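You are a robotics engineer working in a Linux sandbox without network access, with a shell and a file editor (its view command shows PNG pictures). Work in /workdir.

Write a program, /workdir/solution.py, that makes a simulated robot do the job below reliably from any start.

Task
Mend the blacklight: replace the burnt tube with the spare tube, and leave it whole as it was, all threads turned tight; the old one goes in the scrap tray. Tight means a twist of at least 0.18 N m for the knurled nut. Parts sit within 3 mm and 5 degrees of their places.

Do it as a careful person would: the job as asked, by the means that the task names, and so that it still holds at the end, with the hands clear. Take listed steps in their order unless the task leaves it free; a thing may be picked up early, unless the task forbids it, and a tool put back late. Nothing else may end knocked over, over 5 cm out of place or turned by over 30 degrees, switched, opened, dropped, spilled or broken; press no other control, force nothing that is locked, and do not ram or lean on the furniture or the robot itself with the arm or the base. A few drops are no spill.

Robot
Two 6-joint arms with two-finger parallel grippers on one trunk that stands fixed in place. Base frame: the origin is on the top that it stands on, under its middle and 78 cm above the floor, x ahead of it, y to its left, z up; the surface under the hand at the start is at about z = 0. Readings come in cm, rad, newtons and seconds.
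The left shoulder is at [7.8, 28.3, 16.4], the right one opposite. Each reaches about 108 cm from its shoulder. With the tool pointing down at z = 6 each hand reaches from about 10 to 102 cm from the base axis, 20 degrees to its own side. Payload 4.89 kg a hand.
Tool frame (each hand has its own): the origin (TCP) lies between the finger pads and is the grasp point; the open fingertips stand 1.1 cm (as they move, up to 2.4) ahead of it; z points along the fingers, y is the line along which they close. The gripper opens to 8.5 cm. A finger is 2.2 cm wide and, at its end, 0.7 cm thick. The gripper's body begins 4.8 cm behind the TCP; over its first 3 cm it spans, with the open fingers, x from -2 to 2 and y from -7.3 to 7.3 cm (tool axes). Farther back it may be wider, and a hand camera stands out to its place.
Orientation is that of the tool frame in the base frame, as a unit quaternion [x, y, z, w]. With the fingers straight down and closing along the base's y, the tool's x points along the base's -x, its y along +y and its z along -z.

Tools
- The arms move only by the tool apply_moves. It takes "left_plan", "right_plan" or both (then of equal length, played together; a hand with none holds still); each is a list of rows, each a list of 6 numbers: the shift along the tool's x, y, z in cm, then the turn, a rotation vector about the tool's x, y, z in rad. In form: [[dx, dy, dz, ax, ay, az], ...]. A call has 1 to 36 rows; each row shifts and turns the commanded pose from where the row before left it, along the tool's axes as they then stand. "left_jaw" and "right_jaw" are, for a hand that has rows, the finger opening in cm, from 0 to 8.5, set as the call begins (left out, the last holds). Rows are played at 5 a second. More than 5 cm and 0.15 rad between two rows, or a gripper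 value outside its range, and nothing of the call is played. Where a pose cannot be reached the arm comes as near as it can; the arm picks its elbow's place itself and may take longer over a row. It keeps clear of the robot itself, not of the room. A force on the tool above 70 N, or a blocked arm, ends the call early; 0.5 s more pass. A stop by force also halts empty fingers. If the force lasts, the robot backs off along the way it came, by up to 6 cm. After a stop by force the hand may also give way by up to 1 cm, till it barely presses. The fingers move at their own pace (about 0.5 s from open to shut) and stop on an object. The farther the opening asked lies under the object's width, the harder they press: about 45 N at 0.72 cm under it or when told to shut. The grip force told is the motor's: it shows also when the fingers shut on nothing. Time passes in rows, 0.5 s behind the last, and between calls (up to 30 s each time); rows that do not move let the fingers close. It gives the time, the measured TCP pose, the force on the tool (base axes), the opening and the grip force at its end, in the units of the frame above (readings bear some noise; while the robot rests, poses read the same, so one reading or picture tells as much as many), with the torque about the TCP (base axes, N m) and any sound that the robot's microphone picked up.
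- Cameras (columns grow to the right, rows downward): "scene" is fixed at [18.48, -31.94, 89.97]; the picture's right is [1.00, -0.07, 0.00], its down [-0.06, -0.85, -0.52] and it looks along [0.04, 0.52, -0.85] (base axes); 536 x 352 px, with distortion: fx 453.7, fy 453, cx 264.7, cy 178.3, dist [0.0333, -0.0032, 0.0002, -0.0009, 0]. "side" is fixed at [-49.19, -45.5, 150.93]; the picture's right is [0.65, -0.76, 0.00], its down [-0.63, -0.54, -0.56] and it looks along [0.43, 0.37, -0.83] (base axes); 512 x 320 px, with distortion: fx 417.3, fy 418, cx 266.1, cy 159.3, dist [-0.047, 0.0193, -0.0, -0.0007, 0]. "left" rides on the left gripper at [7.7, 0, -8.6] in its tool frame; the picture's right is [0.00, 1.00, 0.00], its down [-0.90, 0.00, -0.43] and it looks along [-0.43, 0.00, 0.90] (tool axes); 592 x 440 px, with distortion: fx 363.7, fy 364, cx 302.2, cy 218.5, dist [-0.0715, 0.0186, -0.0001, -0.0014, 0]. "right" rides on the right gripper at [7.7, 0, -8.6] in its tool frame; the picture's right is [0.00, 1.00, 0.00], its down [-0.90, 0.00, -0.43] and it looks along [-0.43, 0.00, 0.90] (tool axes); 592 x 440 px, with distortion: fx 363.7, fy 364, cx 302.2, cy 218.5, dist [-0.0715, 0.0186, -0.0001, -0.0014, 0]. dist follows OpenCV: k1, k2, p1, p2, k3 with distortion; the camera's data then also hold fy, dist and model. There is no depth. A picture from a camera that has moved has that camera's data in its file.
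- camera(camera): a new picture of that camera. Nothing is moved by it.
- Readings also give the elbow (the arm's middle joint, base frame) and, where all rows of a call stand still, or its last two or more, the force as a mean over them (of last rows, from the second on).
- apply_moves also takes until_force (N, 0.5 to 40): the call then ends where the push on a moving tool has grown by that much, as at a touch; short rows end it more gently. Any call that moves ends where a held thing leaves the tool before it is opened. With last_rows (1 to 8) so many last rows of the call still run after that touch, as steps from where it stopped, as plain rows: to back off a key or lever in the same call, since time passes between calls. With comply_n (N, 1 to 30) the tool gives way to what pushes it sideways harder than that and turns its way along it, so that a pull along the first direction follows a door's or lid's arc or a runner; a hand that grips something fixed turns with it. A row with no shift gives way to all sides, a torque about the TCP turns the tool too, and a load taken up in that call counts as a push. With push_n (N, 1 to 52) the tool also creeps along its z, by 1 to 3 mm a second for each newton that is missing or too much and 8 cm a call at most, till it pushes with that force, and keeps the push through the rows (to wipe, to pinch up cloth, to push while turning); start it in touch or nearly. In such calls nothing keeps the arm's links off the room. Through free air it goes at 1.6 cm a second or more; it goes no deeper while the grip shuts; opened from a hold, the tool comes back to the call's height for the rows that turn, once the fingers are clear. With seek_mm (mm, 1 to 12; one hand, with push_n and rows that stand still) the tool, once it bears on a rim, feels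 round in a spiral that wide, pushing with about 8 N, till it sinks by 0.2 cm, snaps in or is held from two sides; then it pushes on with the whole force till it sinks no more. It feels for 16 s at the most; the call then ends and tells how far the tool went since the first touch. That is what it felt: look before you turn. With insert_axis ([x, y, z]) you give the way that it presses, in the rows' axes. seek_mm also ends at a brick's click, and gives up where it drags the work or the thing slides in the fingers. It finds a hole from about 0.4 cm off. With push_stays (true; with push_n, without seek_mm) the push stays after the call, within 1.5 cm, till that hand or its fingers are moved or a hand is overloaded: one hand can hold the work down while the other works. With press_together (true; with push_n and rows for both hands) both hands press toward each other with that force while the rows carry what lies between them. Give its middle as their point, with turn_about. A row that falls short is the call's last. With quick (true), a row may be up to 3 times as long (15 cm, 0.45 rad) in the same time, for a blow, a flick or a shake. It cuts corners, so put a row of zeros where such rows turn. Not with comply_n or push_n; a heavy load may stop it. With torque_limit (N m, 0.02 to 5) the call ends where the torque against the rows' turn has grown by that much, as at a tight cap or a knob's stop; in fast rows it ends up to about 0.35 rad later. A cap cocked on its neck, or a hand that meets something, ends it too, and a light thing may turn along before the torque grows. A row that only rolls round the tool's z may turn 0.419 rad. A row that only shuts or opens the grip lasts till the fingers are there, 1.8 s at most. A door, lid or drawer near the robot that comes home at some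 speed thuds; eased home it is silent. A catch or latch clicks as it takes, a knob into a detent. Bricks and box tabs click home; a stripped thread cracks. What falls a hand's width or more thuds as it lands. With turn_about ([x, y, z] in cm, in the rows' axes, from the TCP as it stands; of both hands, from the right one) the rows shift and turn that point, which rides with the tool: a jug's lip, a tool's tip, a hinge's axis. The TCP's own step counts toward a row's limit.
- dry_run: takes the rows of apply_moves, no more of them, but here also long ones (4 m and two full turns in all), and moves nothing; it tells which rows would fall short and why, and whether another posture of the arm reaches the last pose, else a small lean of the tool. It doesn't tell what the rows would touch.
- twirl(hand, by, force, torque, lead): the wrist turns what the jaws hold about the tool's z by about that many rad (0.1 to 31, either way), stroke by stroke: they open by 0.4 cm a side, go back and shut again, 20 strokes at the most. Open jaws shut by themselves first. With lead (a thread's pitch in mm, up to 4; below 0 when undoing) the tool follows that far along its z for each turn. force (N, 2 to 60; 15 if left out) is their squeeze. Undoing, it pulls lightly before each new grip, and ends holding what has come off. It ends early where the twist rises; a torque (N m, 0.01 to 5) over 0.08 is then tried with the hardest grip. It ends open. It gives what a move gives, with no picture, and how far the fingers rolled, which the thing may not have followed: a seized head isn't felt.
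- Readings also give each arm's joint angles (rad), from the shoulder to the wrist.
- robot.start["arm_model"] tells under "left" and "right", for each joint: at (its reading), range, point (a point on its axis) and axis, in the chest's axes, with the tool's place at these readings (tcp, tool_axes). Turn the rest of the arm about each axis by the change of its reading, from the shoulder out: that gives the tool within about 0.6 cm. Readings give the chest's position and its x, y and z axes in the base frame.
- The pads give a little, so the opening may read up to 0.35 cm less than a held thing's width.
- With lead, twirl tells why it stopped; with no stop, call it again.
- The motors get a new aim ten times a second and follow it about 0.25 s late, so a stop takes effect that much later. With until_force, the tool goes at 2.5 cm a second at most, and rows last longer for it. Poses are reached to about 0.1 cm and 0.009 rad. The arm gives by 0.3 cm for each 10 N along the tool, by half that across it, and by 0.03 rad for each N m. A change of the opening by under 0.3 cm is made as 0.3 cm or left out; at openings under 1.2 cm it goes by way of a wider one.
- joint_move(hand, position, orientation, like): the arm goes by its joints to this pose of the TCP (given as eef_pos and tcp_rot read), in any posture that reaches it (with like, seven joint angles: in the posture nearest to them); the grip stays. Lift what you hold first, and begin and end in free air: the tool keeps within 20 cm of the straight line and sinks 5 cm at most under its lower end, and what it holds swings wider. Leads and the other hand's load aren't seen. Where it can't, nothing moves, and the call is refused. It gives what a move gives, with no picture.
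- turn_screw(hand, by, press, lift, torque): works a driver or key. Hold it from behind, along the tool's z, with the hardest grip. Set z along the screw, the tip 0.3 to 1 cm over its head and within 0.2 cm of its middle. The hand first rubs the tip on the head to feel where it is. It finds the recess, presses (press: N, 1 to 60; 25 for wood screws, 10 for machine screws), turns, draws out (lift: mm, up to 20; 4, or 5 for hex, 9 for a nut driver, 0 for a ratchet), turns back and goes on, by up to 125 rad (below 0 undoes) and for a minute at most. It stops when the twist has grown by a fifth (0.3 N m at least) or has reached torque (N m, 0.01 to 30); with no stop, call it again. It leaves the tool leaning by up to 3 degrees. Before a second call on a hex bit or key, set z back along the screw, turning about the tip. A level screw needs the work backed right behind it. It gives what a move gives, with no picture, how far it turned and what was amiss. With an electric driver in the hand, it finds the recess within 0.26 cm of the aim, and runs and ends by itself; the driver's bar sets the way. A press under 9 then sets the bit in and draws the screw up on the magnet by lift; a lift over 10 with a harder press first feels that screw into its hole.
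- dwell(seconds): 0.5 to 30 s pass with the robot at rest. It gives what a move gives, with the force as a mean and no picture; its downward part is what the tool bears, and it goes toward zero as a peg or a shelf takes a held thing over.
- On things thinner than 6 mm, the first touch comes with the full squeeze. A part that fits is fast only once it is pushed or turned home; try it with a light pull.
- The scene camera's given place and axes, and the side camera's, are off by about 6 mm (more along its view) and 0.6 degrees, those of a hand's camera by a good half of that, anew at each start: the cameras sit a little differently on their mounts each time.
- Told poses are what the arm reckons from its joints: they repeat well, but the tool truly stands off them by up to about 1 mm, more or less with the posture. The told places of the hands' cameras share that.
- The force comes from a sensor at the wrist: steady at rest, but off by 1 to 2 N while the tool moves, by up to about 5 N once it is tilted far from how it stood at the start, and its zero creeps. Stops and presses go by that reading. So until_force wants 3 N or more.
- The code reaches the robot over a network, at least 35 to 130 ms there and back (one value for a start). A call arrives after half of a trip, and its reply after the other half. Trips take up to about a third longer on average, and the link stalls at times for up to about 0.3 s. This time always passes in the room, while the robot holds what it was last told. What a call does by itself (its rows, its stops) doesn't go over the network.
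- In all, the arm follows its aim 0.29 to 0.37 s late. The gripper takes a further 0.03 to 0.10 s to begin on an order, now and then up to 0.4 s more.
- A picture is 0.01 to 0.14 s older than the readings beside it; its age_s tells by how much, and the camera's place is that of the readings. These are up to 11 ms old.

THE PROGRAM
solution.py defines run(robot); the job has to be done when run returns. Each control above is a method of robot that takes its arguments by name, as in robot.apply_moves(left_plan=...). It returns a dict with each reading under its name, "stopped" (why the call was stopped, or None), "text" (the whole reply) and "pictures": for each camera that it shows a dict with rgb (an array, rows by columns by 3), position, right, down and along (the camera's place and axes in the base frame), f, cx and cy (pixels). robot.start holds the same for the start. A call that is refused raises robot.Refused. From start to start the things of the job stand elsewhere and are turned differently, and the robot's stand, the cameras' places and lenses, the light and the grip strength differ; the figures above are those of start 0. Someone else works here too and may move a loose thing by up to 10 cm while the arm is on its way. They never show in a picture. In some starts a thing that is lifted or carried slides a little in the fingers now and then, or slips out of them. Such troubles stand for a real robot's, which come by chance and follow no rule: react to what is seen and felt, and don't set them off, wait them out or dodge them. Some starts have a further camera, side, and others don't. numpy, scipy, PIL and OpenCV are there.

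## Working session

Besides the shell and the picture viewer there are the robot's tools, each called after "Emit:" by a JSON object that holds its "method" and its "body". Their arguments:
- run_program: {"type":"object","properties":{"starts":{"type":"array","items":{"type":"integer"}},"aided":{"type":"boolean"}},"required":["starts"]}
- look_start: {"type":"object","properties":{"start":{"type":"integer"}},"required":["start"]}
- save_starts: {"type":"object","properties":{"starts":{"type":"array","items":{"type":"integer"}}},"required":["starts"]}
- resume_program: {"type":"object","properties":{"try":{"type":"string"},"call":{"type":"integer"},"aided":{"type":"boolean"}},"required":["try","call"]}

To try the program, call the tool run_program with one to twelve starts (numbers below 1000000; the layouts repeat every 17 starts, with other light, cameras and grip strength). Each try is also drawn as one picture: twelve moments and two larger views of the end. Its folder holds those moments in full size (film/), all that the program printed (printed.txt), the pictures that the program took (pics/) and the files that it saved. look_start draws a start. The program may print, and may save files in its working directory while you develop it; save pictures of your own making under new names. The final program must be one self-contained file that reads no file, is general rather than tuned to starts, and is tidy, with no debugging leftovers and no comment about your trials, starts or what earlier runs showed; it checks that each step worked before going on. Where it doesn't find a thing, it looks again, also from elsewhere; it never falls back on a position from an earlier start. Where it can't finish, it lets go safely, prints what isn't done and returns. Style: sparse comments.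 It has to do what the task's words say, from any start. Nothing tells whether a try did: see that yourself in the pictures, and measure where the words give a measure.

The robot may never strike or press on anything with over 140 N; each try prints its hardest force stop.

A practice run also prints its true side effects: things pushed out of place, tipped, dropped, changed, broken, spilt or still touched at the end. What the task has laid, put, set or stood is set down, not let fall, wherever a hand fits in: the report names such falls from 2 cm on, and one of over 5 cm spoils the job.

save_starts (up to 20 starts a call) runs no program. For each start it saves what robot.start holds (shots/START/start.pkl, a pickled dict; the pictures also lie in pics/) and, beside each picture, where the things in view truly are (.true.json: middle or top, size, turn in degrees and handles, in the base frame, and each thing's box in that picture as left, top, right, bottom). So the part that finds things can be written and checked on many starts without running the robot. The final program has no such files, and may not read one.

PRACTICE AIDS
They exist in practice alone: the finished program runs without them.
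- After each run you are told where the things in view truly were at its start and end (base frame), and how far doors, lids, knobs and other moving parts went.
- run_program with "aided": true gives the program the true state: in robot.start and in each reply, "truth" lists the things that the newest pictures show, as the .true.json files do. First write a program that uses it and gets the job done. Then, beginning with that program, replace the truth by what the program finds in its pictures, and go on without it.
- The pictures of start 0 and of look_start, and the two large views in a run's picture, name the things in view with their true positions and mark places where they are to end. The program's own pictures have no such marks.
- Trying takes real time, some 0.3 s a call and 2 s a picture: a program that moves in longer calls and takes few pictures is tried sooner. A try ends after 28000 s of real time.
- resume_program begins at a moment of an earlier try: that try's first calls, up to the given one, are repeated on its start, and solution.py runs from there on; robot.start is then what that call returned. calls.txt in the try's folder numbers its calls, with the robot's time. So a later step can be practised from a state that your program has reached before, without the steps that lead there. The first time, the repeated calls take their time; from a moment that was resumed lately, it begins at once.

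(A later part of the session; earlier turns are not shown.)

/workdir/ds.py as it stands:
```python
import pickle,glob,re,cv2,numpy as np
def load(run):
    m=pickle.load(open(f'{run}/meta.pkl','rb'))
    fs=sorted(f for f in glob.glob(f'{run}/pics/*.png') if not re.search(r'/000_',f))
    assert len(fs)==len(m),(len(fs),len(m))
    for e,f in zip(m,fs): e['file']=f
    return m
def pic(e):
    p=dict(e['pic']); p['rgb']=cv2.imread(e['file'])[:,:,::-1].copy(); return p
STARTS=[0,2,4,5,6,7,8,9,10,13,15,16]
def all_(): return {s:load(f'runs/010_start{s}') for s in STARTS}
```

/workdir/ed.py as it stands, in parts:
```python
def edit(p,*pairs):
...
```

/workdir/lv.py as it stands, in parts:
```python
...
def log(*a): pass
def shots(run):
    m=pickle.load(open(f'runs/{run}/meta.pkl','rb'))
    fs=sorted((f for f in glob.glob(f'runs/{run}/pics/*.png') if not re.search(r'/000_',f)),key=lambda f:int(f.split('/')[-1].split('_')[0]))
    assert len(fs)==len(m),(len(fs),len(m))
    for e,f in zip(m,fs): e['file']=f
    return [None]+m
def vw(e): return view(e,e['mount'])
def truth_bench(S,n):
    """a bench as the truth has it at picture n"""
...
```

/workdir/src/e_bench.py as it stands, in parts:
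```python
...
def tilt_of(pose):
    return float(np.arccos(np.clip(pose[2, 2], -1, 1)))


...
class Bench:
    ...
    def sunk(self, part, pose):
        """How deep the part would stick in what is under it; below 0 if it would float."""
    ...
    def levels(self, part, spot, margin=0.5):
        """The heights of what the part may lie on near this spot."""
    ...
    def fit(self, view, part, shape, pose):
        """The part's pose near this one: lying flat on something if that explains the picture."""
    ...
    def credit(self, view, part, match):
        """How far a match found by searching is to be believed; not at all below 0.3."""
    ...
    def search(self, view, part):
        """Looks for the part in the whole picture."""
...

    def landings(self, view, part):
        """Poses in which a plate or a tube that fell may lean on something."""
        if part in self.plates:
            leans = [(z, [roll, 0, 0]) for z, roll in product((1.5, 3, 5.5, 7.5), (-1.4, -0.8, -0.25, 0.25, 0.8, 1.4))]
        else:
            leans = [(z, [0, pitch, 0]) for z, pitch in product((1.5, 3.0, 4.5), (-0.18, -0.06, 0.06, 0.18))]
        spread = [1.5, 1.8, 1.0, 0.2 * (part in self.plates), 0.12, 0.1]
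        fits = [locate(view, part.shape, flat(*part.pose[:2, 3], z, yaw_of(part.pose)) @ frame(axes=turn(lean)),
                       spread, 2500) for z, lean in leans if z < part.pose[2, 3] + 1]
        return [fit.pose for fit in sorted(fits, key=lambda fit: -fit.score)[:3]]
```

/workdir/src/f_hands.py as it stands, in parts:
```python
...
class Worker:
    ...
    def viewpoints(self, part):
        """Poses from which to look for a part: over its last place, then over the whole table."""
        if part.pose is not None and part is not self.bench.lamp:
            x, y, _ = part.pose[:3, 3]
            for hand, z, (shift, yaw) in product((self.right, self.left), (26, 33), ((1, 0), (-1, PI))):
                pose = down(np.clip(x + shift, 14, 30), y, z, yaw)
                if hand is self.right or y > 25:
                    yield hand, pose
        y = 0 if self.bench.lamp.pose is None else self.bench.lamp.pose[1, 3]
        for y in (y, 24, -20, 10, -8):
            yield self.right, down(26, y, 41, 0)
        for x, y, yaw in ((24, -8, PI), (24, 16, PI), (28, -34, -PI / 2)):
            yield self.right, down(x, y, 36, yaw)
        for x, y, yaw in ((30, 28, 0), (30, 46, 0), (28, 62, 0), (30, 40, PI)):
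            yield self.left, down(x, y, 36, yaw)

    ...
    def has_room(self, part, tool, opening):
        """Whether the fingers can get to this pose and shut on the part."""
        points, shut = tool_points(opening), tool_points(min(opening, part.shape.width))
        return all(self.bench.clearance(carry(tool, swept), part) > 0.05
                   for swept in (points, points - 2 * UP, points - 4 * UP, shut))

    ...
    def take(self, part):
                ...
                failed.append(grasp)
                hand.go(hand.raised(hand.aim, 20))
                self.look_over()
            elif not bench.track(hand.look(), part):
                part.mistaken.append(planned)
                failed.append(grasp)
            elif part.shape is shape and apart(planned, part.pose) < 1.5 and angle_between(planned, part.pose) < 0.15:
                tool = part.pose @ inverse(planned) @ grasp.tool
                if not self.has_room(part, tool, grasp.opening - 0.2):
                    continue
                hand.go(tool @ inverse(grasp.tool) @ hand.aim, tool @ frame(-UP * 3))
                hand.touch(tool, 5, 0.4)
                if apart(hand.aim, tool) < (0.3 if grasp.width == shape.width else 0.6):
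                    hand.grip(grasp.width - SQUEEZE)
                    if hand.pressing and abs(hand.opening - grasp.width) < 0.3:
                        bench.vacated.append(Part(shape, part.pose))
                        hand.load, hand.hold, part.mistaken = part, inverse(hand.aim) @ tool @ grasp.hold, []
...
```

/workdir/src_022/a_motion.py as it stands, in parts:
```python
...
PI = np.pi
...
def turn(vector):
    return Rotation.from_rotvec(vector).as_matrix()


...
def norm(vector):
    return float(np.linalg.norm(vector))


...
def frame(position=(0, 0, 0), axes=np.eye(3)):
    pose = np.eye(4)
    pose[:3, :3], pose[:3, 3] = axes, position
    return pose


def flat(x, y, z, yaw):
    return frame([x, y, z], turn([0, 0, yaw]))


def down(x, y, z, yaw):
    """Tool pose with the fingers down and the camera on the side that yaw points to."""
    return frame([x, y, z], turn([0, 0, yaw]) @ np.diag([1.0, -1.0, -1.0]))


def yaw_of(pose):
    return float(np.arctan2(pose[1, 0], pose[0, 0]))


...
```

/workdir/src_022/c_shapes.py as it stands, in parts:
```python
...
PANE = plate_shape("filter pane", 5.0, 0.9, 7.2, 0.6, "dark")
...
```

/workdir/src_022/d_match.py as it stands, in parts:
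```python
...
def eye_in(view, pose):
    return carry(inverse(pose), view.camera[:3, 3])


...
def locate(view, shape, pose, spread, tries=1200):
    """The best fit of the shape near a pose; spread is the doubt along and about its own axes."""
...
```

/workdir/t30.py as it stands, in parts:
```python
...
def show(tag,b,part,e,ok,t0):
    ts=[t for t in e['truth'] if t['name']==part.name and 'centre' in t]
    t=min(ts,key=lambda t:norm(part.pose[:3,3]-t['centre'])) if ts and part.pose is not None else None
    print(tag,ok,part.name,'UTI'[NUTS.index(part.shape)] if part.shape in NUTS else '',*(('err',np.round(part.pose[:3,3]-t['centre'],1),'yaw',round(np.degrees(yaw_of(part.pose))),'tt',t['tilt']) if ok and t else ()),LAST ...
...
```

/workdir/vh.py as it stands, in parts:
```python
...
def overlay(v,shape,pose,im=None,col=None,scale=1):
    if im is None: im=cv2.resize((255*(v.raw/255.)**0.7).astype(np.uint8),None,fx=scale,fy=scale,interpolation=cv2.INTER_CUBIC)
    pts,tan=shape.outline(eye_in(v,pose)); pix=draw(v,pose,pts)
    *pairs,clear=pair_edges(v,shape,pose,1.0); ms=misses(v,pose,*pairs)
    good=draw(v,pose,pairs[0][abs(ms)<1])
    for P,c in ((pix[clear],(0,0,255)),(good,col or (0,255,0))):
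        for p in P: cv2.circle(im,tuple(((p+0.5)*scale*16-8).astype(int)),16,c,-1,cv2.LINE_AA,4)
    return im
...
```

```bash
cd /workdir && cat src/g_job.py src/h_dev.py build.py
```

```text
# ---------------------------------------------------------------- the job

THREAD_LEAD, NUT_FREE, NUT_HELD, NUT_FIRM = 0.1 / (2 * PI), 3.5, NUT.width - SQUEEZE, 1.8
TIGHT = (0.32, 0.3, 0.27, 0.25, 0.23)  # N m, asked of each new grip; the fingers slip at about this


class Job(Worker):
    def __init__(self, robot):
        super().__init__(robot)
        bench = self.bench
        self.nut_grips = {}
        self.steps = [("look the work over", self.survey)]
        self.steps += [("take a nut off", self.nut_off, nut) for nut in bench.nuts]
        self.steps += [(f"take the {plate.name} off", self.plate_off, plate) for plate in bench.plates[::-1]]
        self.steps += [("put the burnt tube in the scrap tray", self.scrap), ("fit the spare tube", self.tube_in)]
        self.steps += [(f"put the {plate.name} back", self.plate_on, plate) for plate in bench.plates]
        self.steps += [("screw a nut on tight", self.nut_on, nut) for nut in bench.nuts[::-1]]
        self.steps += [("check the result", self.inspect)]

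    def run(self):
        """Does each step till it has worked."""
        while self.steps:
            _, step, *parts = self.steps[0]
            log("STEP", None, None, None, self.steps[0][0])  # DEV
            for _ in range(10):
                try:
                    if step(*parts):
                        break
                except Again:
                    continue
            else:
                raise Trouble("it did not work after several tries")
            self.steps.pop(0)

    def give_up(self):
        """Sets down what is held and takes the hand away."""
        hand = self.hand
        try:
            if hand.load:
                hand.touch(at_height(hand.aim, 1.5))
                self.let_go(hand.releases()[-1])
        except Again:
            pass
        hand.grip(min(OPEN, hand.opening + 0.8))
        hand.go(at_height(hand.aim, max(30, hand.aim[2, 3])))

    def on_lamp(self, x, y):
        return carry(self.bench.lamp.pose, [x, y, 0])

    def nut_place(self, nut):
        return self.on_lamp(14.5 * np.sign(self.bench.seats[nut][0, 3]), 7.5)

    def survey(self):
        bench, hand = self.bench, self.right
        if bench.lamp.pose is None:
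            self.left.park()
            hand.come_to(down(25, 0, 42, 0))
        self.find(bench.lamp)
        shape, views = bench.lamp_as_built(True), []
        for x, y, z, yaw in ((0, 0, 24, 0.5), (0, 0, 14, 0.5), (4, 0, 22, 0), (0, 1, 14, -0.5), (0, 4, 24, -0.5),
                             (-4, 0, 22, 1.03)):
            if self.travel(bench.lamp.pose @ down(x, y, z, yaw * PI), OPEN):
                views.append(hand.look())
        if len(views) < 4:
            return False
        mount, pose, worst = calibrate(views, shape, bench.lamp.pose, hand.mount)
        log("calibrated", None, None, None, worst, mount[:3, 3], rotvec(mount[:3, :3]))  # DEV
        if worst < 0.5:
            return False
        hand.mount = mount
        bench.place_lamp(pose)
        view = self.look_over()
        for part in (bench.tray, bench.spare):
            if not bench.search(view, part):
                self.find(part)
        return True

    def holding(self, part):
        if self.hand.load is not part:
            self.take(part)
        if part.shape in (TIPPED_NUT, UPTURNED_NUT):
            self.turn_up(part)
            raise Again

    def turn_up(self, nut):
        """Sets the nut down nearly a quarter turn nearer to upright; it topples the rest of the way."""
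        level = (down(0, 0, 0, 0) @ self.hand.hold)[:3, :3]
        pitch = np.clip(np.arctan2(level[0, 2], level[2, 2]) + PI / 2 - 0.27, 0, 0.85)
        log("TURN UP", None, nut, None, NUTS.index(nut.shape), pitch)  # DEV
        turns = [(flat(0, 0, 0.6, yaw) @ frame(axes=turn([0, -pitch, 0]) @ level), 0.0) for yaw in np.arange(8) * PI / 4]
        end = -np.sign(self.bench.lamp.pose[1, 3] - 2)
        self.lay_aside(self.on_lamp(-17 * end, 5), [0], self.is_handy, turns)

    def holding_well(self, part):
        """Takes the part; True if it then sits in the right hand as it must for fitting."""
        self.holding(part)
        hand = self.hand
        grip = inverse(hand.hold)
        slack = 0.2 if part.shape is NUT else 3.0 if part.shape in PLATES else 1.3
        if (hand is self.right and abs(grip[0, 3] - best_along(part.shape)) < slack and tilt_of(grip) > PI - 0.13
                and grip[2, 3] < fingertip(part.shape.width) + 0.25):
            return True
        self.lay_handy()
        return False

    def is_handy(self, spot):
        """Whether the right hand could grip the load plainly if it lay there."""
        part = self.hand.load
        depth = fingertip(part.shape.width) + 0.25 - part.shape.height / 2
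        tools = [spot @ twin @ down(best_along(part.shape), 0, depth, 0) for twin, lean in twins(part.shape) if not lean]
        return (all(norm(spot[:2, 3] - hand.base[:2]) > 21 for hand in (self.right, self.left))
                and any(self.reaches(self.right, tool) and self.has_room(part, tool, openings(part.shape)[-1] + 0.3)
                        for tool in tools))

    def lay_handy(self):
        """Sets the load down beside the lamp; a plate goes on the pile of the others."""
        bench, part = self.bench, self.hand.load
        log("LAY HANDY", None, part)  # DEV
        near, yaw = self.on_lamp(0, 9.6), yaw_of(bench.lamp.pose)
        if part not in bench.plates:
            near = (near + part.pose[:3, 3]) / 2
        elif below := bench.top_of_pile(part):
            seat = frame(UP * (below.shape.top + part.shape.top))
            if tilt_of(below.pose) < 0.02 and self.is_handy(below.pose @ seat):
                laid = self.lay(Part(below.shape, below.pose), seat)
                if laid is not None:
                    return laid
        return self.lay_aside(near, yaw + np.array([0, 2, 1, 3]) * PI / 4, self.is_handy)

    def rolled(self, spot, roll):
        """The right hand's pose over a spot with its wrist rolled so far."""
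        hand = self.right
        return hand.around_base(*hand.polar(down(*spot, 0))[:3], roll)

    def roll_to(self, roll, jaw, threaded=True, **options):
        hand = self.right
        angle = roll - hand.polar(hand.aim)[3]
        return hand.stroke(angle, angle * THREAD_LEAD * threaded, jaw, **options)

    def pull_test(self):
        """True if the nut in the fingers is fast on its stud; if it is not, it ends a little above it."""
        hand = self.right
        start = hand.aim
        fast = hand.touch(shifted(start, UP * 0.7), 3, 0.2)
        if fast:
            hand.go(start, settle=0)
        return fast

    def nut_off(self, nut):
        bench, hand = self.bench, self.right
        if nut in bench.mounted:
            self.look_over()
            depth = fingertip(NUT.width) - 0.55
            if not self.travel(self.rolled(nut.pose[:3, 3] + UP * 7, ROLL_MAX), NUT_FREE):
                raise Trouble("a nut is out of reach")
            if not bench.track(hand.look(), nut):
                return False
            tool = self.rolled(nut.pose[:3, 3] + UP * depth, ROLL_MAX)
            hand.go(at_height(tool, hand.aim[2, 3]), shifted(tool, UP * 2.5))
            if hand.touch(tool, 5, 0.5) and apart(hand.aim, tool) > 0.3:
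                return False
            for stroke in range(16):
                self.roll_to(-ROLL_MAX, NUT_HELD if stroke else NUT_FIRM)
                if not hand.pressing:
                    bench.mounted.remove(nut)
                    nut.lost = True
                    return False
                if stroke >= 3 and not self.pull_test():
                    break
                self.roll_to(ROLL_MAX, NUT_FREE, False)
            else:
                raise Trouble("a nut does not come off")
            bench.mounted.remove(nut)
            self.nut_grips[nut] = tool[:3, 3]
            hand.load, hand.hold = nut, inverse(down(0, 0, depth, 0))
            self.lift()
        self.holding(nut)

        def off_the_way(spot):
            return abs(carry(inverse(bench.lamp.pose), spot[:3, 3])[0]) > PLATE_END + 3.2

        return self.lay_aside(self.nut_place(nut), [0], off_the_way)

    def plate_off(self, plate):
        bench = self.bench
        if plate in bench.mounted:
            view, below = self.look_over(), bench.top_of_pile(plate)
            if below and not bench.track(view, below):
                self.find(below)
        self.holding(plate)
        return self.lay_handy()

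    def scrap(self):
        bench, tube, tray = self.bench, self.bench.burnt, self.bench.tray
        if not self.hand.load:
            self.find(tray)
        self.holding(tube)
        for x, y in ((0, 0), (-1.2, 1.2), (1.2, 1.2), (-1.2, -1.2), (1.2, -1.2)):
            laid = self.lay(tray, frame([x, y, TRAY_FLOOR - TRAY.top + 0.8]))
            if laid is not None:
                return not self.hand.load and self.is_scrapped()
        raise Trouble("the scrap tray is out of reach")

    def is_scrapped(self):
        bench, tube = self.bench, self.bench.burnt
        if not bench.track(self.find(bench.tray), tube):
            self.find(tube)
        ends = carry(inverse(bench.tray.pose) @ tube.pose, [[-6.8, 0, 0], [6.8, 0, 0]])
        return bool(np.all(abs(ends[:, :2]) < TRAY.size[:2] / 2) and np.all(ends[:, 2] < 0.7))

    def offer(self, part, seat, gap, turns=None):
        """Takes the part and lines it up over its seat on the lamp; gives the opening for letting go."""
        bench = self.bench
        if bench.lamp.lost:
            self.find(bench.lamp)
        if not self.holding_well(part):
            return None
        plan = self.plan_placing(bench.lamp.pose @ seat, turns and turns())
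        if plan:
            twin, _, opening, ways = plan
            if self.hand.go(*ways) and self.line_up(bench.lamp, seat @ twin, gap, 0.06):
                return opening
            if bench.lamp.lost:
                return None
        self.hand.go(self.hand.raised(self.hand.aim, 9.7))
        self.lay_handy()
        return None

    def is_seated(self, part, view):
        """Whether the picture shows the part at its seat on the lamp."""
        bench = self.bench
        if not bench.track(view, bench.lamp):
            return False
        seat = bench.seat(part)
        spread = [0.15, 0.15, 0.3, 0, 0, 0] if part.shape is NUT else [0.2, 0.2, 0.3, 0.01, 0.02, 0.02]
        match = locate(view, part.shape, seat, spread)
        log("seated?", match, part, inverse(seat) @ match.pose)  # DEV
        ends = corners(box(part.shape.size[0] / 2, 0, 0))
        return match.good and bool(np.all(abs(carry(match.pose, ends) - carry(seat, ends)) < [0.35, 0.35, 0.4]))

    def confirm(self, part):
        """After letting go: looks whether the part sits at its place, if need be from another side."""
        bench, hand = self.bench, self.right
        part.pose = bench.seat(part)
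        bench.mounted.add(part)
        for yaw in (None, 0.5 * PI, -0.5 * PI):
            if yaw is not None and not self.travel(bench.lamp.pose @ down(0, 0, 20, yaw), OPEN):
                continue
            if self.is_seated(part, hand.look()):
                return True
        bench.mounted.remove(part)
        part.lost = True
        return False

    def tube_in(self):
        bench, hand, tube = self.bench, self.right, self.bench.spare
        opening = self.offer(tube, bench.seats[tube], 2.3, lambda: [t for t in twins(SPARE) if not t[1]])
        if not opening:
            return False
        rest = hand.force[2]
        hand.touch(shifted(hand.aim, UP * (TUBE_Z - 0.3 - tube.pose[2, 3])))
        while not hand.heard("snap") and hand.force[2] - rest < 28 and tube.pose[2, 3] > TUBE_Z - 1.6:
            hand.go(shifted(hand.aim, -UP * 0.12), settle=2)
        log("snapped", None, tube, None, hand.heard("snap"), tube.pose[2, 3])  # DEV
        if not hand.heard("snap") and len(tube.mistaken) < 3:
            tube.mistaken.append(tube.pose)
            hand.go(hand.raised(hand.aim, 8.7), step=1.5)
            return False
        self.let_go(opening)
        return self.confirm(tube)

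    def plate_on(self, plate):
        bench, hand = self.bench, self.right
        seat = bench.seats[plate]
        aside = np.append(RANDOM.normal(size=2) * 0.06, 0) * bool(plate.mistaken)
        opening = self.offer(plate, shifted(seat, aside), STUD_TOP + 0.7 + plate.shape.top - seat[2, 3])
        if not opening:
            return False
        for z, force in ((STUD_TOP + plate.shape.top - 0.8, 4), (seat[2, 3] - 0.4, 6)):
            hand.touch(shifted(hand.aim, UP * (z - plate.pose[2, 3])), force, 0.3)
            seen = hand.measure_hold(hand.look())
            if not seen or tilt_of(plate.pose) > 0.035 or plate.pose[2, 3] > max(z, seat[2, 3]) + 0.4:
                log("CAUGHT", None, plate)  # DEV
                plate.mistaken.append(plate.pose)
                hand.go(hand.raised(hand.aim, 8.7), step=1.5)
                return False
        self.let_go(opening)
        return self.confirm(plate)

    def nut_on(self, nut):
        bench, hand = self.bench, self.right
        aside = np.append(RANDOM.normal(size=2) * 0.07, 0) * bool(nut.mistaken)
        entry = at_height(shifted(bench.seats[nut], aside), STUD_TOP + NUT.top)

        def wound_back():
            tool = self.rolled(carry(bench.lamp.pose, entry[:3, 3]) + UP * 2, -ROLL_MAX)
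            return [(flat(0, 0, 0, yaw_of(tool) - yaw_of(bench.lamp.pose)), 0.0)]

        if not self.offer(nut, entry, 0.7, wound_back):
            return False
        hand.touch(shifted(hand.aim, -UP * 1.5), 3, 0.3)
        hand.go(shifted(hand.aim, -UP * 0.06))
        self.roll_to(ROLL_MAX, None, torque_limit=0.15)
        if not self.pull_test():
            log("NOT ENGAGED", None, nut)  # DEV
            nut.mistaken.append(nut.pose)
            return False
        hand.load = None
        bench.mounted.add(nut)
        # Gripping the nut draws the lamp along, so it is gripped just where it was undone.
        offset = self.nut_grips.get(nut, hand.aim[:3, 3]) + UP * 0.5 - hand.aim[:3, 3]
        if norm(offset[:2]) < 0.4:
            hand.grip(NUT_FREE)
            hand.go(shifted(hand.aim, offset * [1, 1, nut in self.nut_grips]), settle=0)
        for _ in range(12):
            self.roll_to(-ROLL_MAX, NUT_FREE, False)
            if not self.roll_to(ROLL_MAX, NUT_HELD, torque_limit=0.12):
                break
        tight = self.tighten()
        hand.grip(NUT_FREE)
        hand.go(shifted(hand.aim, UP * 6), step=2.5)
        if not (tight and self.confirm(nut)):
            raise Trouble("a nut does not go down tight")
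        return True

    def tighten(self):
        hand = self.right
        for wanted in TIGHT:
            self.roll_to(min(hand.polar(hand.aim)[3] - 0.1, 0.8), NUT_FREE, False)
            rest = hand.reading("torque")[2]
            hand.grip(NUT_FIRM)
            for _ in range(24):
                hand.play([hand.aim @ frame(axes=turn(UP * 0.05))] * 2)
                log("twist", None, None, None, hand.reading("torque")[2] - rest)  # DEV
                if hand.reading("torque")[2] - rest > wanted:
                    return True
        return False

    def inspect(self):
        """A last look at the lamp and the tray, which also takes the hand clear."""
        self.find(self.bench.lamp)
        if self.is_scrapped():
            return True
        self.scrap()
        return False


def run(robot):
    job = Job(robot)
    log_start(robot, job)  # DEV
    try:
        job.run()
    except (Trouble, robot.Refused) as trouble:
        log("TROUBLE", None, None, None, trouble)  # DEV
        job.give_up()
        print(f"Stopped, because {trouble}. Not done: " + "; ".join(step[0] for step in job.steps) + ".")
    else:
        print("The blacklight is mended and the burnt tube lies in the scrap tray.")


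import pickle as _pickle, time as _time
_D = dict(truth=[], t=0, meta=[], n=0, f=None)
np.set_printoptions(precision=2, suppress=True, linewidth=200)


def _out(text):
    if _D["f"] is None:
        _D["f"] = open("log.txt", "w")
    _D["f"].write(f"{_D['t']:6.1f} {text}\n"); _D["f"].flush()


def log(tag, match=None, part=None, rel=None, *rest):
    text = tag
    if part is not None:
        text += " " + part.name
    if match is not None:
        p = match.pose
        text += "" if match.shape not in NUTS else "/" + "UTI"[NUTS.index(match.shape)]
        text += f" #{_D['n']} {'ok' if match.good else 'BAD'} e{match.edges:.2f} c{match.colour:.2f} s{match.shown:.2f} at {p[:3,3]} y{np.degrees(yaw_of(p)):.1f} t{np.degrees(tilt_of(p)):.1f}"
        name = {"blacklight": "blacklight housing"}.get(part.name, part.name)
        c = [t for t in _D["truth"] if t["name"] == name and "centre" in t]
        if c:
            t = min(c, key=lambda t: norm(np.subtract(t["centre"], p[:3, 3])))
            e = p[:3, 3] - t["centre"]
            if name == "blacklight housing": e[2] = 0
            text += f" ERR {e} {np.degrees(wrap(2 * (yaw_of(p) - np.radians(t['yaw']))) / 2) * (part.shape not in NUTS):.1f} tt{t['tilt']}"
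    if rel is not None:
        text += f" rel {rel[:3,3]}"
    for r in rest:
        text += " " + (f"{r:.3f}" if isinstance(r, float) else str(r))
    _out(text)


def log_move(hand, done):
    r = hand.reply
    _D["t"] = r["t"]
    extra = " | ".join(l for l in r["text"].split("\n") if not l.startswith(("left", "right_", "chest", "head", "t:", "right joints", "truth")))
    _out(f"   mv {hand.name[0]} {hand.pose[:3,3]} y{np.degrees(yaw_of(hand.pose)):.0f} e{hand.pose[:3,3]-hand.aim[:3,3]} F{hand.force} T{np.array(hand.reading('torque'))} o{hand.opening} g{hand.reading('finger_force')} {'' if done else 'STOP'} {extra[:90]}")


def log_dry(hand, ways, n, text):
    if "fall short" in text:
        _out(f"   dry {hand.name[0]} {ways[-1][:3,3]} z{ways[-1][:3,2]} y{np.degrees(yaw_of(ways[-1])):.0f} n{n} {text[:260]!r}")


def log_start(robot, job):
    def look(self):
        r = self.robot.camera(camera=self.name)
        pic = r["pictures"][self.name]
        _D["truth"], _D["n"], _D["t"] = r.get("truth", []), _D["n"] + 1, r.get("t", _D["t"])
        _D["meta"].append(dict(tag=job.steps[0][0], hand=self.name, tool=self.pose, opening=self.opening, truth=_D["truth"], mount=self.mount,
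                               pic={k: v for k, v in pic.items() if k != "rgb"}, t=_D["t"]))
        _pickle.dump(_D["meta"], open("meta.pkl", "wb"))
        view = View(pic, self.mount)
        view.hide(self.pose, fingers(self.opening))
        return view
    Hand.look = look
    if STOP:
        del job.steps[STOP:]
    if FUZZ:
        _fuzz(robot, job)


def _fuzz(robot, job):
    rng = np.random.default_rng(int(abs(robot.start["pictures"]["scene"]["position"][0]) * 1e4) + FUZZ_SEED)
    plain, done = Hand.play, set()

    def play(self, poses, jaw=None, **options):
        part = self.load
        key = (part, len(job.steps))
        if part and norm((poses[-1][:2, 3] - self.aim[:2, 3])) > 4 and key not in done:
            done.add(key)
            if rng.random() < FUZZ["plate" if part.shape in PLATES else "nut" if part.shape in NUTS else "tube"]:
                P = [self.aim] + poses
                d = np.cumsum([0] + [norm(b[:2, 3] - a[:2, 3]) for a, b in zip(P, P[1:])])
                s = rng.uniform(0.02, 0.98) * d[-1]
                k = int(np.searchsorted(d, s))
                t = (s - d[k - 1]) / (d[k] - d[k - 1])
                mid = moved(P[k - 1], t * np.array(row_between(P[k - 1], P[k])))
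                Arm.play(self, P[1:k] + [mid])
                log("FUZZ DROP", None, part, None, (mid @ self.hold)[:3, 3], s, d[-1])
                held = self.opening
                Arm.play(self, [mid], held + 1.0)
                ahead = shifted(mid, (poses[-1][:3, 3] - mid[:3, 3]) * [1, 1, 0] * min(1, rng.uniform(1, 4) / (d[-1] - s + 0.01)))
                return plain(self, [ahead], held - SQUEEZE)
        return plain(self, poses, jaw, **options)
    Hand.play = play
import sys,re
dev='dev' in sys.argv
files=['a_motion','b_view','c_shapes','d_match','e_bench','f_hands','g_job']+(['h_dev'] if dev else [])
s=''.join(open(f'/workdir/src/{f}.py').read().rstrip('\n')+'\n' for f in files)
if dev: s+='\nFUZZ, FUZZ_SEED = %s, %d\n'%next(((dict(zip(('plate','nut','tube'),map(float,a[5:].split(',')[:3]))),int(a.split(',')[3])) for a in sys.argv if a.startswith('fuzz=')),(None,0))
if dev: s+='STOP = %d\n'%next((int(a[5:]) for a in sys.argv if a.startswith('stop=')),0)
if not dev: s=''.join(l for l in s.splitlines(True) if not l.rstrip().endswith('# DEV'))
compile(s,'solution.py','exec')
open('/workdir/solution.py','w').write(s); print(len(s.splitlines()),'lines')
```

```bash
cd /workdir && cat ed.py lv.py | head -90; ls runs | awk -F_ '{print $1}' | sort | uniq -c | tail -12; for d in runs/01[5-9]_* runs/02*_*; do [ -f $d/log.txt ] && python3 - "$d" <<'E'
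import sys
d=sys.argv[1]; L=open(d+'/log.txt').read().split('\n'); step=''; out=[]
for i,l in enumerate(L):
    if ' STEP ' in l: step=l.split('STEP')[1].strip()
    if l.endswith(' SLIP') and not any('FUZZ' in k for k in L[max(0,i-6):i]): out.append(step[:22])
if out: print(d[5:], out, 'TROUBLE' if any('TROUBLE' in l for l in L) else '')
E
done
```

```text
def edit(p,*pairs):
    p='/workdir/src/'+p+'.py'; s=open(p).read()
    for a,b in pairs:
        if isinstance(a,tuple):
            i=s.index(a[0]); j=s.index(a[1],i) if a[1] else len(s); s=s[:i]+b+s[j:]
        else:
            assert s.count(a)==1,(a,s.count(a)); s=s.replace(a,b)
    open(p,'w').write(s)
from vh import *
for f in ('e_bench','f_hands','g_job'): exec(compile(open(f'/workdir/src/{f}.py').read(),f,'exec'))
def log(*a): pass
def shots(run):
    m=pickle.load(open(f'runs/{run}/meta.pkl','rb'))
    fs=sorted((f for f in glob.glob(f'runs/{run}/pics/*.png') if not re.search(r'/000_',f)),key=lambda f:int(f.split('/')[-1].split('_')[0]))
    assert len(fs)==len(m),(len(fs),len(m))
    for e,f in zip(m,fs): e['file']=f
    return [None]+m
def vw(e): return view(e,e['mount'])
def truth_bench(S,n):
    """a bench as the truth has it at picture n"""
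    b=Bench([np.array([6,-42,0.]),np.array([6,42,0.])]); last={}; nuts=[]
    for e in S[1:n+1]:
        for t in e['truth']:
            if 'centre' in t: last[t['name']]=t
        k=[t for t in e['truth'] if t['name']=='knurled nut']
        if len(k)==2: nuts=k
        elif k and nuts: nuts[int(np.argmin([norm(np.subtract(x['centre'],k[0]['centre'])) for x in nuts]))]=k[0]
    P=lambda t: flat(*t['centre'],np.radians(t['yaw']))
    b.place_lamp(at_height(P(last['blacklight housing']),0))
    for part,t in [(p,last.get(p.name)) for p in (b.tray,b.burnt,b.spare,*b.plates)]+list(zip(b.nuts,sorted(nuts,key=lambda t:t['centre'][1]))):
        if t and apart(P(t),b.seat(part) if part in b.seats else frame([99,0,0]))>0.6 or (t and part is b.spare):
            part.pose,part.lost=P(t),False; b.mounted.discard(part)
    if 'leaflet' in last: b.leaflet.pose,b.leaflet.lost=at_height(P(last['leaflet']),0),False
    return b
class FakeRobot:
    def __init__(s): s.start=pickle.load(open('shots/0/start.pkl','rb'))
    def dry_run(s,**k): return {'text':''}
def fake_worker(S,n):
    w=Worker(FakeRobot()); b=truth_bench(S,n); b.pillars=w.bench.pillars; w.bench=b
    w.right.aim=S[n]['tool'] if S[n]['hand']=='right' else down(25,0,42,0); w.left.aim=down(28,22,40,0)
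    def use(h): w.hand=h
    w.use=use
    return w
def log_dry(*a): pass
      2 012
      2 013
      1 014
      6 015
     12 016
     12 017
     10 018
     12 019
     12 020
      8 021
     11 022
     12 023
015_start0 ['take the lamp bezel of'] TROUBLE
015_start11 ['take the lamp bezel of'] TROUBLE
015_start8 ['take a nut off'] 
016_start12 ['take the tube guard of'] TROUBLE
016_start15 ['take the filter pane o'] TROUBLE
018_start0 ['take a nut off'] TROUBLE
018_start13 ['take a nut off'] TROUBLE
018_start6 ['take a nut off'] TROUBLE
018_start7 ['take a nut off'] TROUBLE
018_start8 ['take a nut off'] TROUBLE
019_start11 ['take the tube guard of'] 
019_start2 ['screw a nut on tight', 'screw a nut on tight'] TROUBLE
019_start4 ['put the filter pane ba', 'put the filter pane ba'] TROUBLE
019_start7 ['put the lamp bezel bac'] 
020_start15 ['put the filter pane ba'] TROUBLE
020_start4 ['take a nut off'] TROUBLE
021_start12 ['put the tube guard bac'] 
021_start2 ['take a nut off', 'put the tube guard bac'] TROUBLE
021_start8 ['put the tube guard bac'] 
022_start113 ['take a nut off'] 
022_start118 ['take a nut off', 'take a nut off'] 
023_start20 ['screw a nut on tight'] 
023_start22 ['take the lamp bezel of'] 
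023_start24 ['take a nut off', 'screw a nut on tight'] 
023_start26 ['put the lamp bezel bac', 'screw a nut on tight'] 
023_start28 ['take a nut off', 'fit the spare tube'] TROUBLE
023_start31 ['screw a nut on tight'] 
```

```bash
cd /workdir && cat t43.py; echo ------; cat t44.py; echo -----; grep -n "FUZZ\|SLIP\|search\|TROUBLE" runs/023_start30/log.txt | head -30
```

```text
from t30 import *
Arm.can_go.__globals__["log_dry"]=lambda *a:None
S=shots('021_start2')
for n in (91,):
    b=truth_bench(S,n); v=vw(S[n]); p=b.plates[0]; p.lost=True; p.pose=flat(18,4.9,9.1,-PI/2); t0=time.time()
    for q in b.nuts: b.mounted.discard(q)
    ok=b.search(v,p); show(f'{n} search',b,p,S[n],ok,t0)
    if ok:
        print('   tilt',np.degrees(tilt_of(p.pose)).round(),p.pose[:3,2].round(2))
        w=fake_worker(S,n); b.pillars=w.bench.pillars; w.bench=b; g,_=w.plan_grasp(p,[]); print('   ',g and (round(g.cost,1),g.tool[:3,2].round(2),g.tool[:3,0].round(2),g.hold[:3,3].round(1)))
S=shots('021_start15')
for n in (97,99,101,103,128):
    b=truth_bench(S,n); v=vw(S[n]); p=min(b.nuts,key=lambda p:p.pose[1,3]); p.lost=True; p.pose=flat(24,-27,9.5,0); t0=time.time()
    ok=b.search(v,p); show(f'{n} search',b,p,S[n],ok,t0); show('  tray',b,b.tray,S[n],b.search(v,b.tray),t0)
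S=shots('021_start12')
for n in (12,13,14,15,16,18):
    b=truth_bench(S,n); v=vw(S[n]); p=min(b.nuts,key=lambda p:p.pose[1,3]); p.lost=True; b.mounted.discard(p); p.pose=flat(20.5,-10,9.5,0); t0=time.time()
    ok=b.search(v,p); show(f'{n} search',b,p,S[n],ok,t0)
------
from t30 import *
S=shots('021_start2')
for n in (85,86,87,88,89):
    b=truth_bench(S,n); v=vw(S[n]); p=b.plates[0]; p.lost=True
    for s in (1,-1):
        P=flat(20.3,4.9,7.4,np.radians(-93))@frame(axes=turn([s*PI/2,0,0])); eye=eye_in(v,P)
        if eye[2]>0:
            m=locate(v,GUARD,P,[.2,.2,.2,.02,.02,.02]); print(n,s,round(eye[2]/norm(eye),2),f'e{m.edges:.2f} c{m.colour:.2f} s{m.shown:.2f} sunk{b.sunk(p,m.pose):.2f} credit{b.credit(v,p,m):.2f}',m.pose[:3,3].round(1))
-----
7:  13.4 search blacklight #1 ok e0.90 c0.89 s1.00 at [18.07 -9.96  0.  ] y89.6 t0.0 ERR [0.07 0.04 0.  ] -0.4 tt0
17:  36.9 search scrap tray #8 ok e0.60 c0.97 s0.90 at [ 25.17 -37.27   1.3 ] y90.2 t0.0
18:  36.9 search spare tube #8 ok e0.97 c0.99 s1.00 at [22.11 19.16  0.8 ] y5.2 t0.2 ERR [-0.39  0.06 -0.3 ] -1.8 tt3
117: 229.3 FUZZ DROP filter pane [ 23.35 -10.38   9.18] 5.234 9.829
119: 232.9 SLIP
121: 235.5 search failed filter pane
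123: 242.8 search failed filter pane
125: 250.5 search failed filter pane
127: 258.4 search failed filter pane
129: 266.7 search failed filter pane
131: 274.7 search failed filter pane
133: 283.4 search failed filter pane
135: 291.9 search failed filter pane
137: 299.6 search failed filter pane
139: 308.3 search failed filter pane
141: 316.2 search failed filter pane
143: 325.2 search failed filter pane
149: 351.2 search failed filter pane
151: 358.2 search failed filter pane
153: 366.1 search failed filter pane
158: 386.5 search failed filter pane
160: 394.1 search failed filter pane
162: 401.5 search failed filter pane
164: 409.2 search failed filter pane
166: 417.0 search failed filter pane
168: 424.8 search failed filter pane
170: 433.4 search failed filter pane
172: 440.9 search failed filter pane
174: 448.1 search failed filter pane
176: 456.2 search failed filter pane
```

```bash
cd /workdir && cat t30.py; cat vh.py | head -40; grep -h "grasp" runs/02[23]_*/log.txt | awk '$0 ~ /guard|pane|bezel/' | awk '{ if ($6+0>2.9) print }' | head -30; grep -c DRAG runs/02[0-3]_*/log.txt | grep -v ":0"; nproc
```

```text
from lv import *
import time
def show(tag,b,part,e,ok,t0):
    ts=[t for t in e['truth'] if t['name']==part.name and 'centre' in t]
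    t=min(ts,key=lambda t:norm(part.pose[:3,3]-t['centre'])) if ts and part.pose is not None else None
    print(tag,ok,part.name,'UTI'[NUTS.index(part.shape)] if part.shape in NUTS else '',*(('err',np.round(part.pose[:3,3]-t['centre'],1),'yaw',round(np.degrees(yaw_of(part.pose))),'tt',t['tilt']) if ok and t else ()),LAST[0],round(time.time()-t0,1))
LAST=['']
def log(tag,m=None,*a): LAST[0]=f'e{m.edges:.2f} c{m.colour:.2f} sc{m.score:.2f}' if m else ''
import lv; 
for k,f in vars(Bench).items():
    if callable(f): f.__globals__['log']=log
if __name__=='__main__':
  for run,ns,near in (('016_start13',(18,19,20,21,24),(19.5,3.8,1.3)),('016_start7',(13,16),(12.8,-25.2,.8)),('015_start8',(12,13),(21,1.9,1))):
    S=shots(run)
    for n in ns:
        b=truth_bench(S,n); v=vw(S[n]); nut=min(b.nuts,key=lambda p:norm(p.pose[:3,3]-near)); true=nut.pose
        nut.lost=True; nut.pose=shifted(true,[-3,2,8]); t0=time.time()
        ok=b.search(v,nut); show(f'{run} {n} search',b,nut,S[n],ok,t0)
        if ok: t0=time.time(); show('      track',b,nut,S[n],b.track(v,nut),t0)
  S=shots('016_start16')
  for n in (37,38,39):
    b=truth_bench(S,n); v=vw(S[n]); p=b.burnt; p.lost=True; p.pose=flat(14.35,-4.32,9.56,-PI/2); t0=time.time()
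    ok=b.search(v,p); show(f'{n} search',b,p,S[n],ok,t0)
    if ok: print(p.pose[2],[(round(g.cost,1),g.opening,g.hold[:3,3]) for g in grasps(p.shape,p.pose) if all(b.clearance(carry(g.tool,tool_points(g.opening)-UP*k),p)>.05 for k in (0,2,4))][:3])
import sys,pickle,numpy as np,cv2
from scipy.spatial import cKDTree
from scipy.ndimage import map_coordinates, maximum_filter
from scipy import fft
from scipy.optimize import least_squares
import os
from collections import namedtuple
for f in ('a_motion','b_view','c_shapes','d_match'):
    if os.path.exists(f'/workdir/src/{f}.py'): exec(compile(open(f'/workdir/src/{f}.py').read(),f,'exec'))
from ds import *; from mont import mont
np.set_printoptions(precision=3,suppress=True,linewidth=160)
def view(e,mount=np.eye(4)):
    v=View(pic(e),mount); v.hide(e['tool'],fingers(e['opening'])); v.raw=cv2.imread(e['file']); return v
def overlay(v,shape,pose,im=None,col=None,scale=1):
    if im is None: im=cv2.resize((255*(v.raw/255.)**0.7).astype(np.uint8),None,fx=scale,fy=scale,interpolation=cv2.INTER_CUBIC)
    pts,tan=shape.outline(eye_in(v,pose)); pix=draw(v,pose,pts)
    *pairs,clear=pair_edges(v,shape,pose,1.0); ms=misses(v,pose,*pairs)
    good=draw(v,pose,pairs[0][abs(ms)<1])
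    for P,c in ((pix[clear],(0,0,255)),(good,col or (0,255,0))):
        for p in P: cv2.circle(im,tuple(((p+0.5)*scale*16-8).astype(int)),16,c,-1,cv2.LINE_AA,4)
    return im
def tr(e,name,near=None):
    c=[t for t in e['truth'] if t['name']==name and 'centre' in t]
    if not c: return None
    t=min(c,key=lambda t:norm(np.subtract(t['centre'],near))) if near is not None else c[0]
    return flat(*t['centre'],np.radians(t['yaw']))
def lamp_truth(e):
    p=tr(e,'blacklight housing'); 
    return None if p is None else at_height(p,0)
 311.0 grasp tube guard right 4.307 3.300 [-0.27  8.9   2.81]
 329.1 grasp tube guard right 4.319 3.300 [-0.27 -8.9   2.81]
 387.4 grasp lamp bezel right 3.157 4.100 [-0.   8.5  2.2]
 330.6 grasp tube guard right 4.586 3.300 [-0.56 -8.9   2.87]
 502.1 grasp tube guard right 3.497 3.300 [-0.   -8.9   2.27]
 384.3 grasp filter pane right 4.036 3.700 [-0.13 -8.7   2.8 ]
 483.1 grasp filter pane right 4.018 3.700 [-0.13 -8.7   2.8 ]
 238.5 grasp lamp bezel right 3.156 4.100 [-0.   8.5  2.2]
 405.2 grasp tube guard right 3.731 3.300 [-0.05 -8.9   2.59]
 475.2 grasp filter pane right 4.019 3.700 [-0.13  8.7   2.8 ]
runs/020_start0/log.txt:2
runs/020_start10/log.txt:1
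runs/020_start12/log.txt:2
runs/020_start13/log.txt:2
runs/020_start14/log.txt:8
runs/020_start15/log.txt:1
runs/020_start2/log.txt:1
runs/020_start4/log.txt:3
runs/020_start6/log.txt:2
runs/020_start8/log.txt:1
runs/020_start9/log.txt:4
2
```

```bash
cd /workdir && cp -r src src_023 && python3 - <<'E'
from ed import edit
edit('f_hands',
 ("if not self.has_room(part, tool, grasp.opening - 0.2):","if not any(self.has_room(part, tool, grasp.opening - slack) for slack in (0, 0.2)):"),
 ("""            for hand, z, (shift, yaw) in product((self.right, self.left), (26, 33), ((1, 0), (-1, PI))):
                pose = down(np.clip(x + shift, 14, 30), y, z, yaw)
""","""            for hand, (shift, z), side in product((self.right, self.left), ((1, 26), (7, 26), (1, 33)), (1, -1)):
                pose = down(np.clip(x + side * shift, 14, 30), y, z, PI * (side < 0))
"""))
edit('e_bench',
 (("    def landings(",None),'''    def landings(self, view, part):
        """Poses in which a plate or a tube that fell may lean on something, or a plate stand on its edge."""
        (x, y, height), yaw = part.pose[:3, 3], yaw_of(part.pose)
        if part in self.plates:
            leans = [(z, [roll, 0, 0]) for z, roll in product((1.5, 3, 5.5, 7.5), (-1.4, -0.8, -0.25, 0.25, 0.8, 1.4))]
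        else:
            leans = [(z, [0, pitch, 0]) for z, pitch in product((1.5, 3.0, 4.5), (-0.18, -0.06, 0.06, 0.18))]
        spread = [1.5, 1.8, 1.0, 0.2 * (part in self.plates), 0.12, 0.1]
        guesses = [(flat(x, y, z, yaw) @ frame(axes=turn(lean)), spread) for z, lean in leans if z < height + 1]
        for top, across in product(self.levels(part, [x, y, 0], 3), (-4, -2, 0, 2, 4) if part in self.plates else ()):
            pose = flat(x, y, top + part.shape.width / 2, yaw) @ frame([0, across, 0])
            facing = turn([-np.sign(eye_in(view, pose)[1]) * PI / 2, 0, 0])
            guesses.append((pose @ frame(axes=facing), [1.5, 0.3, 1.2, 0.1, 0.1, 0.02]))
        fits = [locate(view, part.shape, *guess, 2500) for guess in guesses]
        return [fit.pose for fit in sorted(fits, key=lambda fit: -self.credit(view, part, fit._replace(good=True)))[:4]]
'''))
E
cat > t45.py <<'E'
from t30 import *
for run,ns,k,last in (('023_start30',range(27,40),1,None),('021_start2',range(85,92),0,flat(18,4.9,9.1,-PI/2))):
    S=shots(run)
    for n in ns:
        b=truth_bench(S,n); v=vw(S[n]); p=b.plates[k]; p.lost=True; p.pose=last if last is not None else flat(25.5,-10.4,9.18,-PI/2); t0=time.time()
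        b.mounted.discard(p)
        ok=b.search(v,p); show(f'{run} {n} cam{v.camera[:3,3].round()}',b,p,S[n],ok,t0)
        if ok: print('     tilt',np.degrees(tilt_of(p.pose)).round(),p.pose[:3,2].round(2))
E
sed -n 112,122p runs/023_start30/log.txt; python3 t45.py
```

```text
 226.9    mv r [ 18.05 -13.29   7.74] y-90 e[-0.01 -0.01 -0.02] F[ 0.23 -0.22  0.88] T[0.02 0.04 0.02] o5.0 g16.9  
 228.0    mv r [ 18.02 -13.3    8.5 ] y-90 e[-0.03 -0.02 -0.05] F[ 0.2 -0.3 -1.1] T[0.02 0.02 0.  ] o5.0 g16.4  
 229.3    mv r [ 18.1  -13.31  11.05] y-90 e[ 0.04 -0.02 -0.01] F[ 0.2 -0.1 -1.2] T[-0.03  0.03 -0.01] o5.0 g16.9  
 229.3 hold filter pane #26 ok e0.73 c0.98 s0.59 at [ 18.12 -10.27   9.13] y-90.1 t0.4 ERR [ 0.02 -0.17 -0.07] -0.1 tt0 rel [-3.02 -0.05  1.93]
 229.3 LAY HANDY filter pane
 229.3 FUZZ DROP filter pane [ 23.35 -10.38   9.18] 5.234 9.829
 232.9    mv r [ 26.5  -13.56  11.12] y-90 e[-0.02 -0.06  0.02] F[-0.1  0.1  0.1] T[-0.04 -0.02  0.  ] o4.75 g0.1  
 232.9 SLIP
 235.5    mv r [ 27.61 -10.48  26.02] y0 e[ 0.02 -0.01  0.02] F[ 0.01 -0.28  0.54] T[0.03 0.01 0.01] o8.53 g0.0  
 235.5 search failed filter pane
 242.8    mv r [ 25.57 -10.46  25.98] y-180 e[-0.01  0.01 -0.02] F[ 0.36  0.   -0.02] T[ 0.03  0.13 -0.02] o8.53 g0.1  
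023_start30 27 cam[ 35. -10.  34.] False filter pane   6.3
023_start30 28 cam[ 18. -11.  34.] False filter pane   6.4
023_start30 29 cam[ 35. -10.  41.] False filter pane   6.9
023_start30 30 cam[ 18. -11.  41.] False filter pane   6.6
023_start30 31 cam[ 34. -10.  49.] False filter pane   7.2
023_start30 32 cam[34. 24. 49.] False filter pane   7.4
023_start30 33 cam[ 34. -20.  49.] False filter pane   7.3
023_start30 34 cam[34. 10. 49.] False filter pane   7.4
023_start30 35 cam[34. -8. 49.] False filter pane   7.2
023_start30 36 cam[16. -8. 44.] False filter pane   6.9
023_start30 37 cam[16. 16. 44.] False filter pane   7.0
023_start30 38 cam[ 28. -42.  44.] False filter pane   7.1
023_start30 39 cam[38. 46. 45.] False filter pane   6.5
021_start2 85 cam[26.  5. 35.] False tube guard   6.3
021_start2 86 cam[ 9.  5. 35.] True tube guard  err [-0.   0.  -0.2] yaw -93 tt 90 e0.73 c0.96 sc0.69 6.2
     tilt 90.0 [-1.    0.06  0.  ]
021_start2 87 cam[26.  5. 41.] False tube guard   6.6
021_start2 88 cam[ 9.  5. 41.] True tube guard  err [ 0.   0.  -0.3] yaw -94 tt 90 e0.68 c0.85 sc0.60 6.3
     tilt 90.0 [-1.    0.06 -0.  ]
021_start2 89 cam[34.  5. 50.] True tube guard  err [-0.1 -0.  -0.2] yaw -94 tt 90 e0.71 c0.85 sc0.61 6.5
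     tilt 89.0 [ 1.   -0.07  0.01]
021_start2 90 cam[34. 24. 49.] True tube guard  err [-0.1  0.1 -0.1] yaw -94 tt 90 e0.66 c0.76 sc0.54 6.8
     tilt 90.0 [ 1.   -0.06  0.  ]
021_start2 91 cam[ 34. -20.  50.] True tube guard  err [-0.1 -0.1 -0.1] yaw -93 tt 90 e0.61 c0.81 sc0.49 6.9
     tilt 90.0 [ 1.   -0.05  0.01]
```

```bash
cd /workdir && cat > t46.py <<'E'
from t30 import *
S=shots('023_start30'); ims=[]
for n in (27,28,29,30,31,35,36):
    b=truth_bench(S,n); v=vw(S[n]); p=b.plates[1]; p.lost=True; b.mounted.discard(p)
    t=[t for t in S[n]['truth'] if t['name']=='filter pane'][0]
    for s in (1,-1):
        P=flat(*t['centre'],np.radians(t['yaw']))@frame(axes=turn([s*PI/2,0,0])); eye=eye_in(v,P)
        if eye[2]>0:
            m=locate(v,PANE,P,[.2,.2,.2,.02,.02,.02]); print(n,s,round(eye[2]/norm(eye),2),f'e{m.edges:.2f} c{m.colour:.2f} s{m.shown:.2f} sunk{b.sunk(p,m.pose):.2f} credit{b.credit(v,p,m):.2f}',m.pose[:3,3].round(1),t)
            if n in (27,28): ims.append(overlay(v,PANE,m.pose,scale=2))
cv2.imwrite('v/a.png',np.vstack([i[100:700] for i in ims]))
E
python3 t46.py
```

```text
27 -1 0.33 e0.70 c0.53 s1.00 sunk-0.22 credit0.00 [ 24.2 -11.    2.4] {'name': 'filter pane', 'centre': [24.2, -10.9, 2.5], 'size': [20.4, 5.0, 0.9], 'yaw': -89.0, 'tilt': 90, 'foot_top_z': [0.0, 5.0]}
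28 1 0.19 e0.75 c0.51 s1.00 sunk-0.34 credit0.00 [ 24.3 -11.    2.5] {'name': 'filter pane', 'centre': [24.2, -10.9, 2.5], 'size': [20.4, 5.0, 0.9], 'yaw': -89.0, 'tilt': 90, 'foot_top_z': [0.0, 5.0]}
29 -1 0.27 e0.71 c0.50 s1.00 sunk-0.20 credit0.00 [ 24.2 -11.1   2.4] {'name': 'filter pane', 'centre': [24.2, -10.9, 2.5], 'size': [20.4, 5.0, 0.9], 'yaw': -89.0, 'tilt': 90, 'foot_top_z': [0.0, 5.0]}
30 1 0.16 e0.71 c0.51 s1.00 sunk-0.38 credit0.00 [ 24.4 -11.    2.6] {'name': 'filter pane', 'centre': [24.2, -10.9, 2.5], 'size': [20.4, 5.0, 0.9], 'yaw': -89.0, 'tilt': 90, 'foot_top_z': [0.0, 5.0]}
31 -1 0.2 e0.73 c0.51 s1.00 sunk-0.20 credit0.00 [ 24.2 -10.9   2.4] {'name': 'filter pane', 'centre': [24.2, -10.9, 2.5], 'size': [20.4, 5.0, 0.9], 'yaw': -89.0, 'tilt': 90, 'foot_top_z': [0.0, 5.0]}
35 -1 0.2 e0.70 c0.51 s1.00 sunk-0.25 credit0.00 [ 24.2 -11.    2.4] {'name': 'filter pane', 'centre': [24.2, -10.9, 2.5], 'size': [20.4, 5.0, 0.9], 'yaw': -89.0, 'tilt': 90, 'foot_top_z': [0.0, 5.0]}
36 1 0.18 e0.74 c0.51 s1.00 sunk-0.30 credit0.00 [ 24.3 -11.1   2.5] {'name': 'filter pane', 'centre': [24.2, -10.9, 2.5], 'size': [20.4, 5.0, 0.9], 'yaw': -89.0, 'tilt': 90, 'foot_top_z': [0.0, 5.0]}
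```

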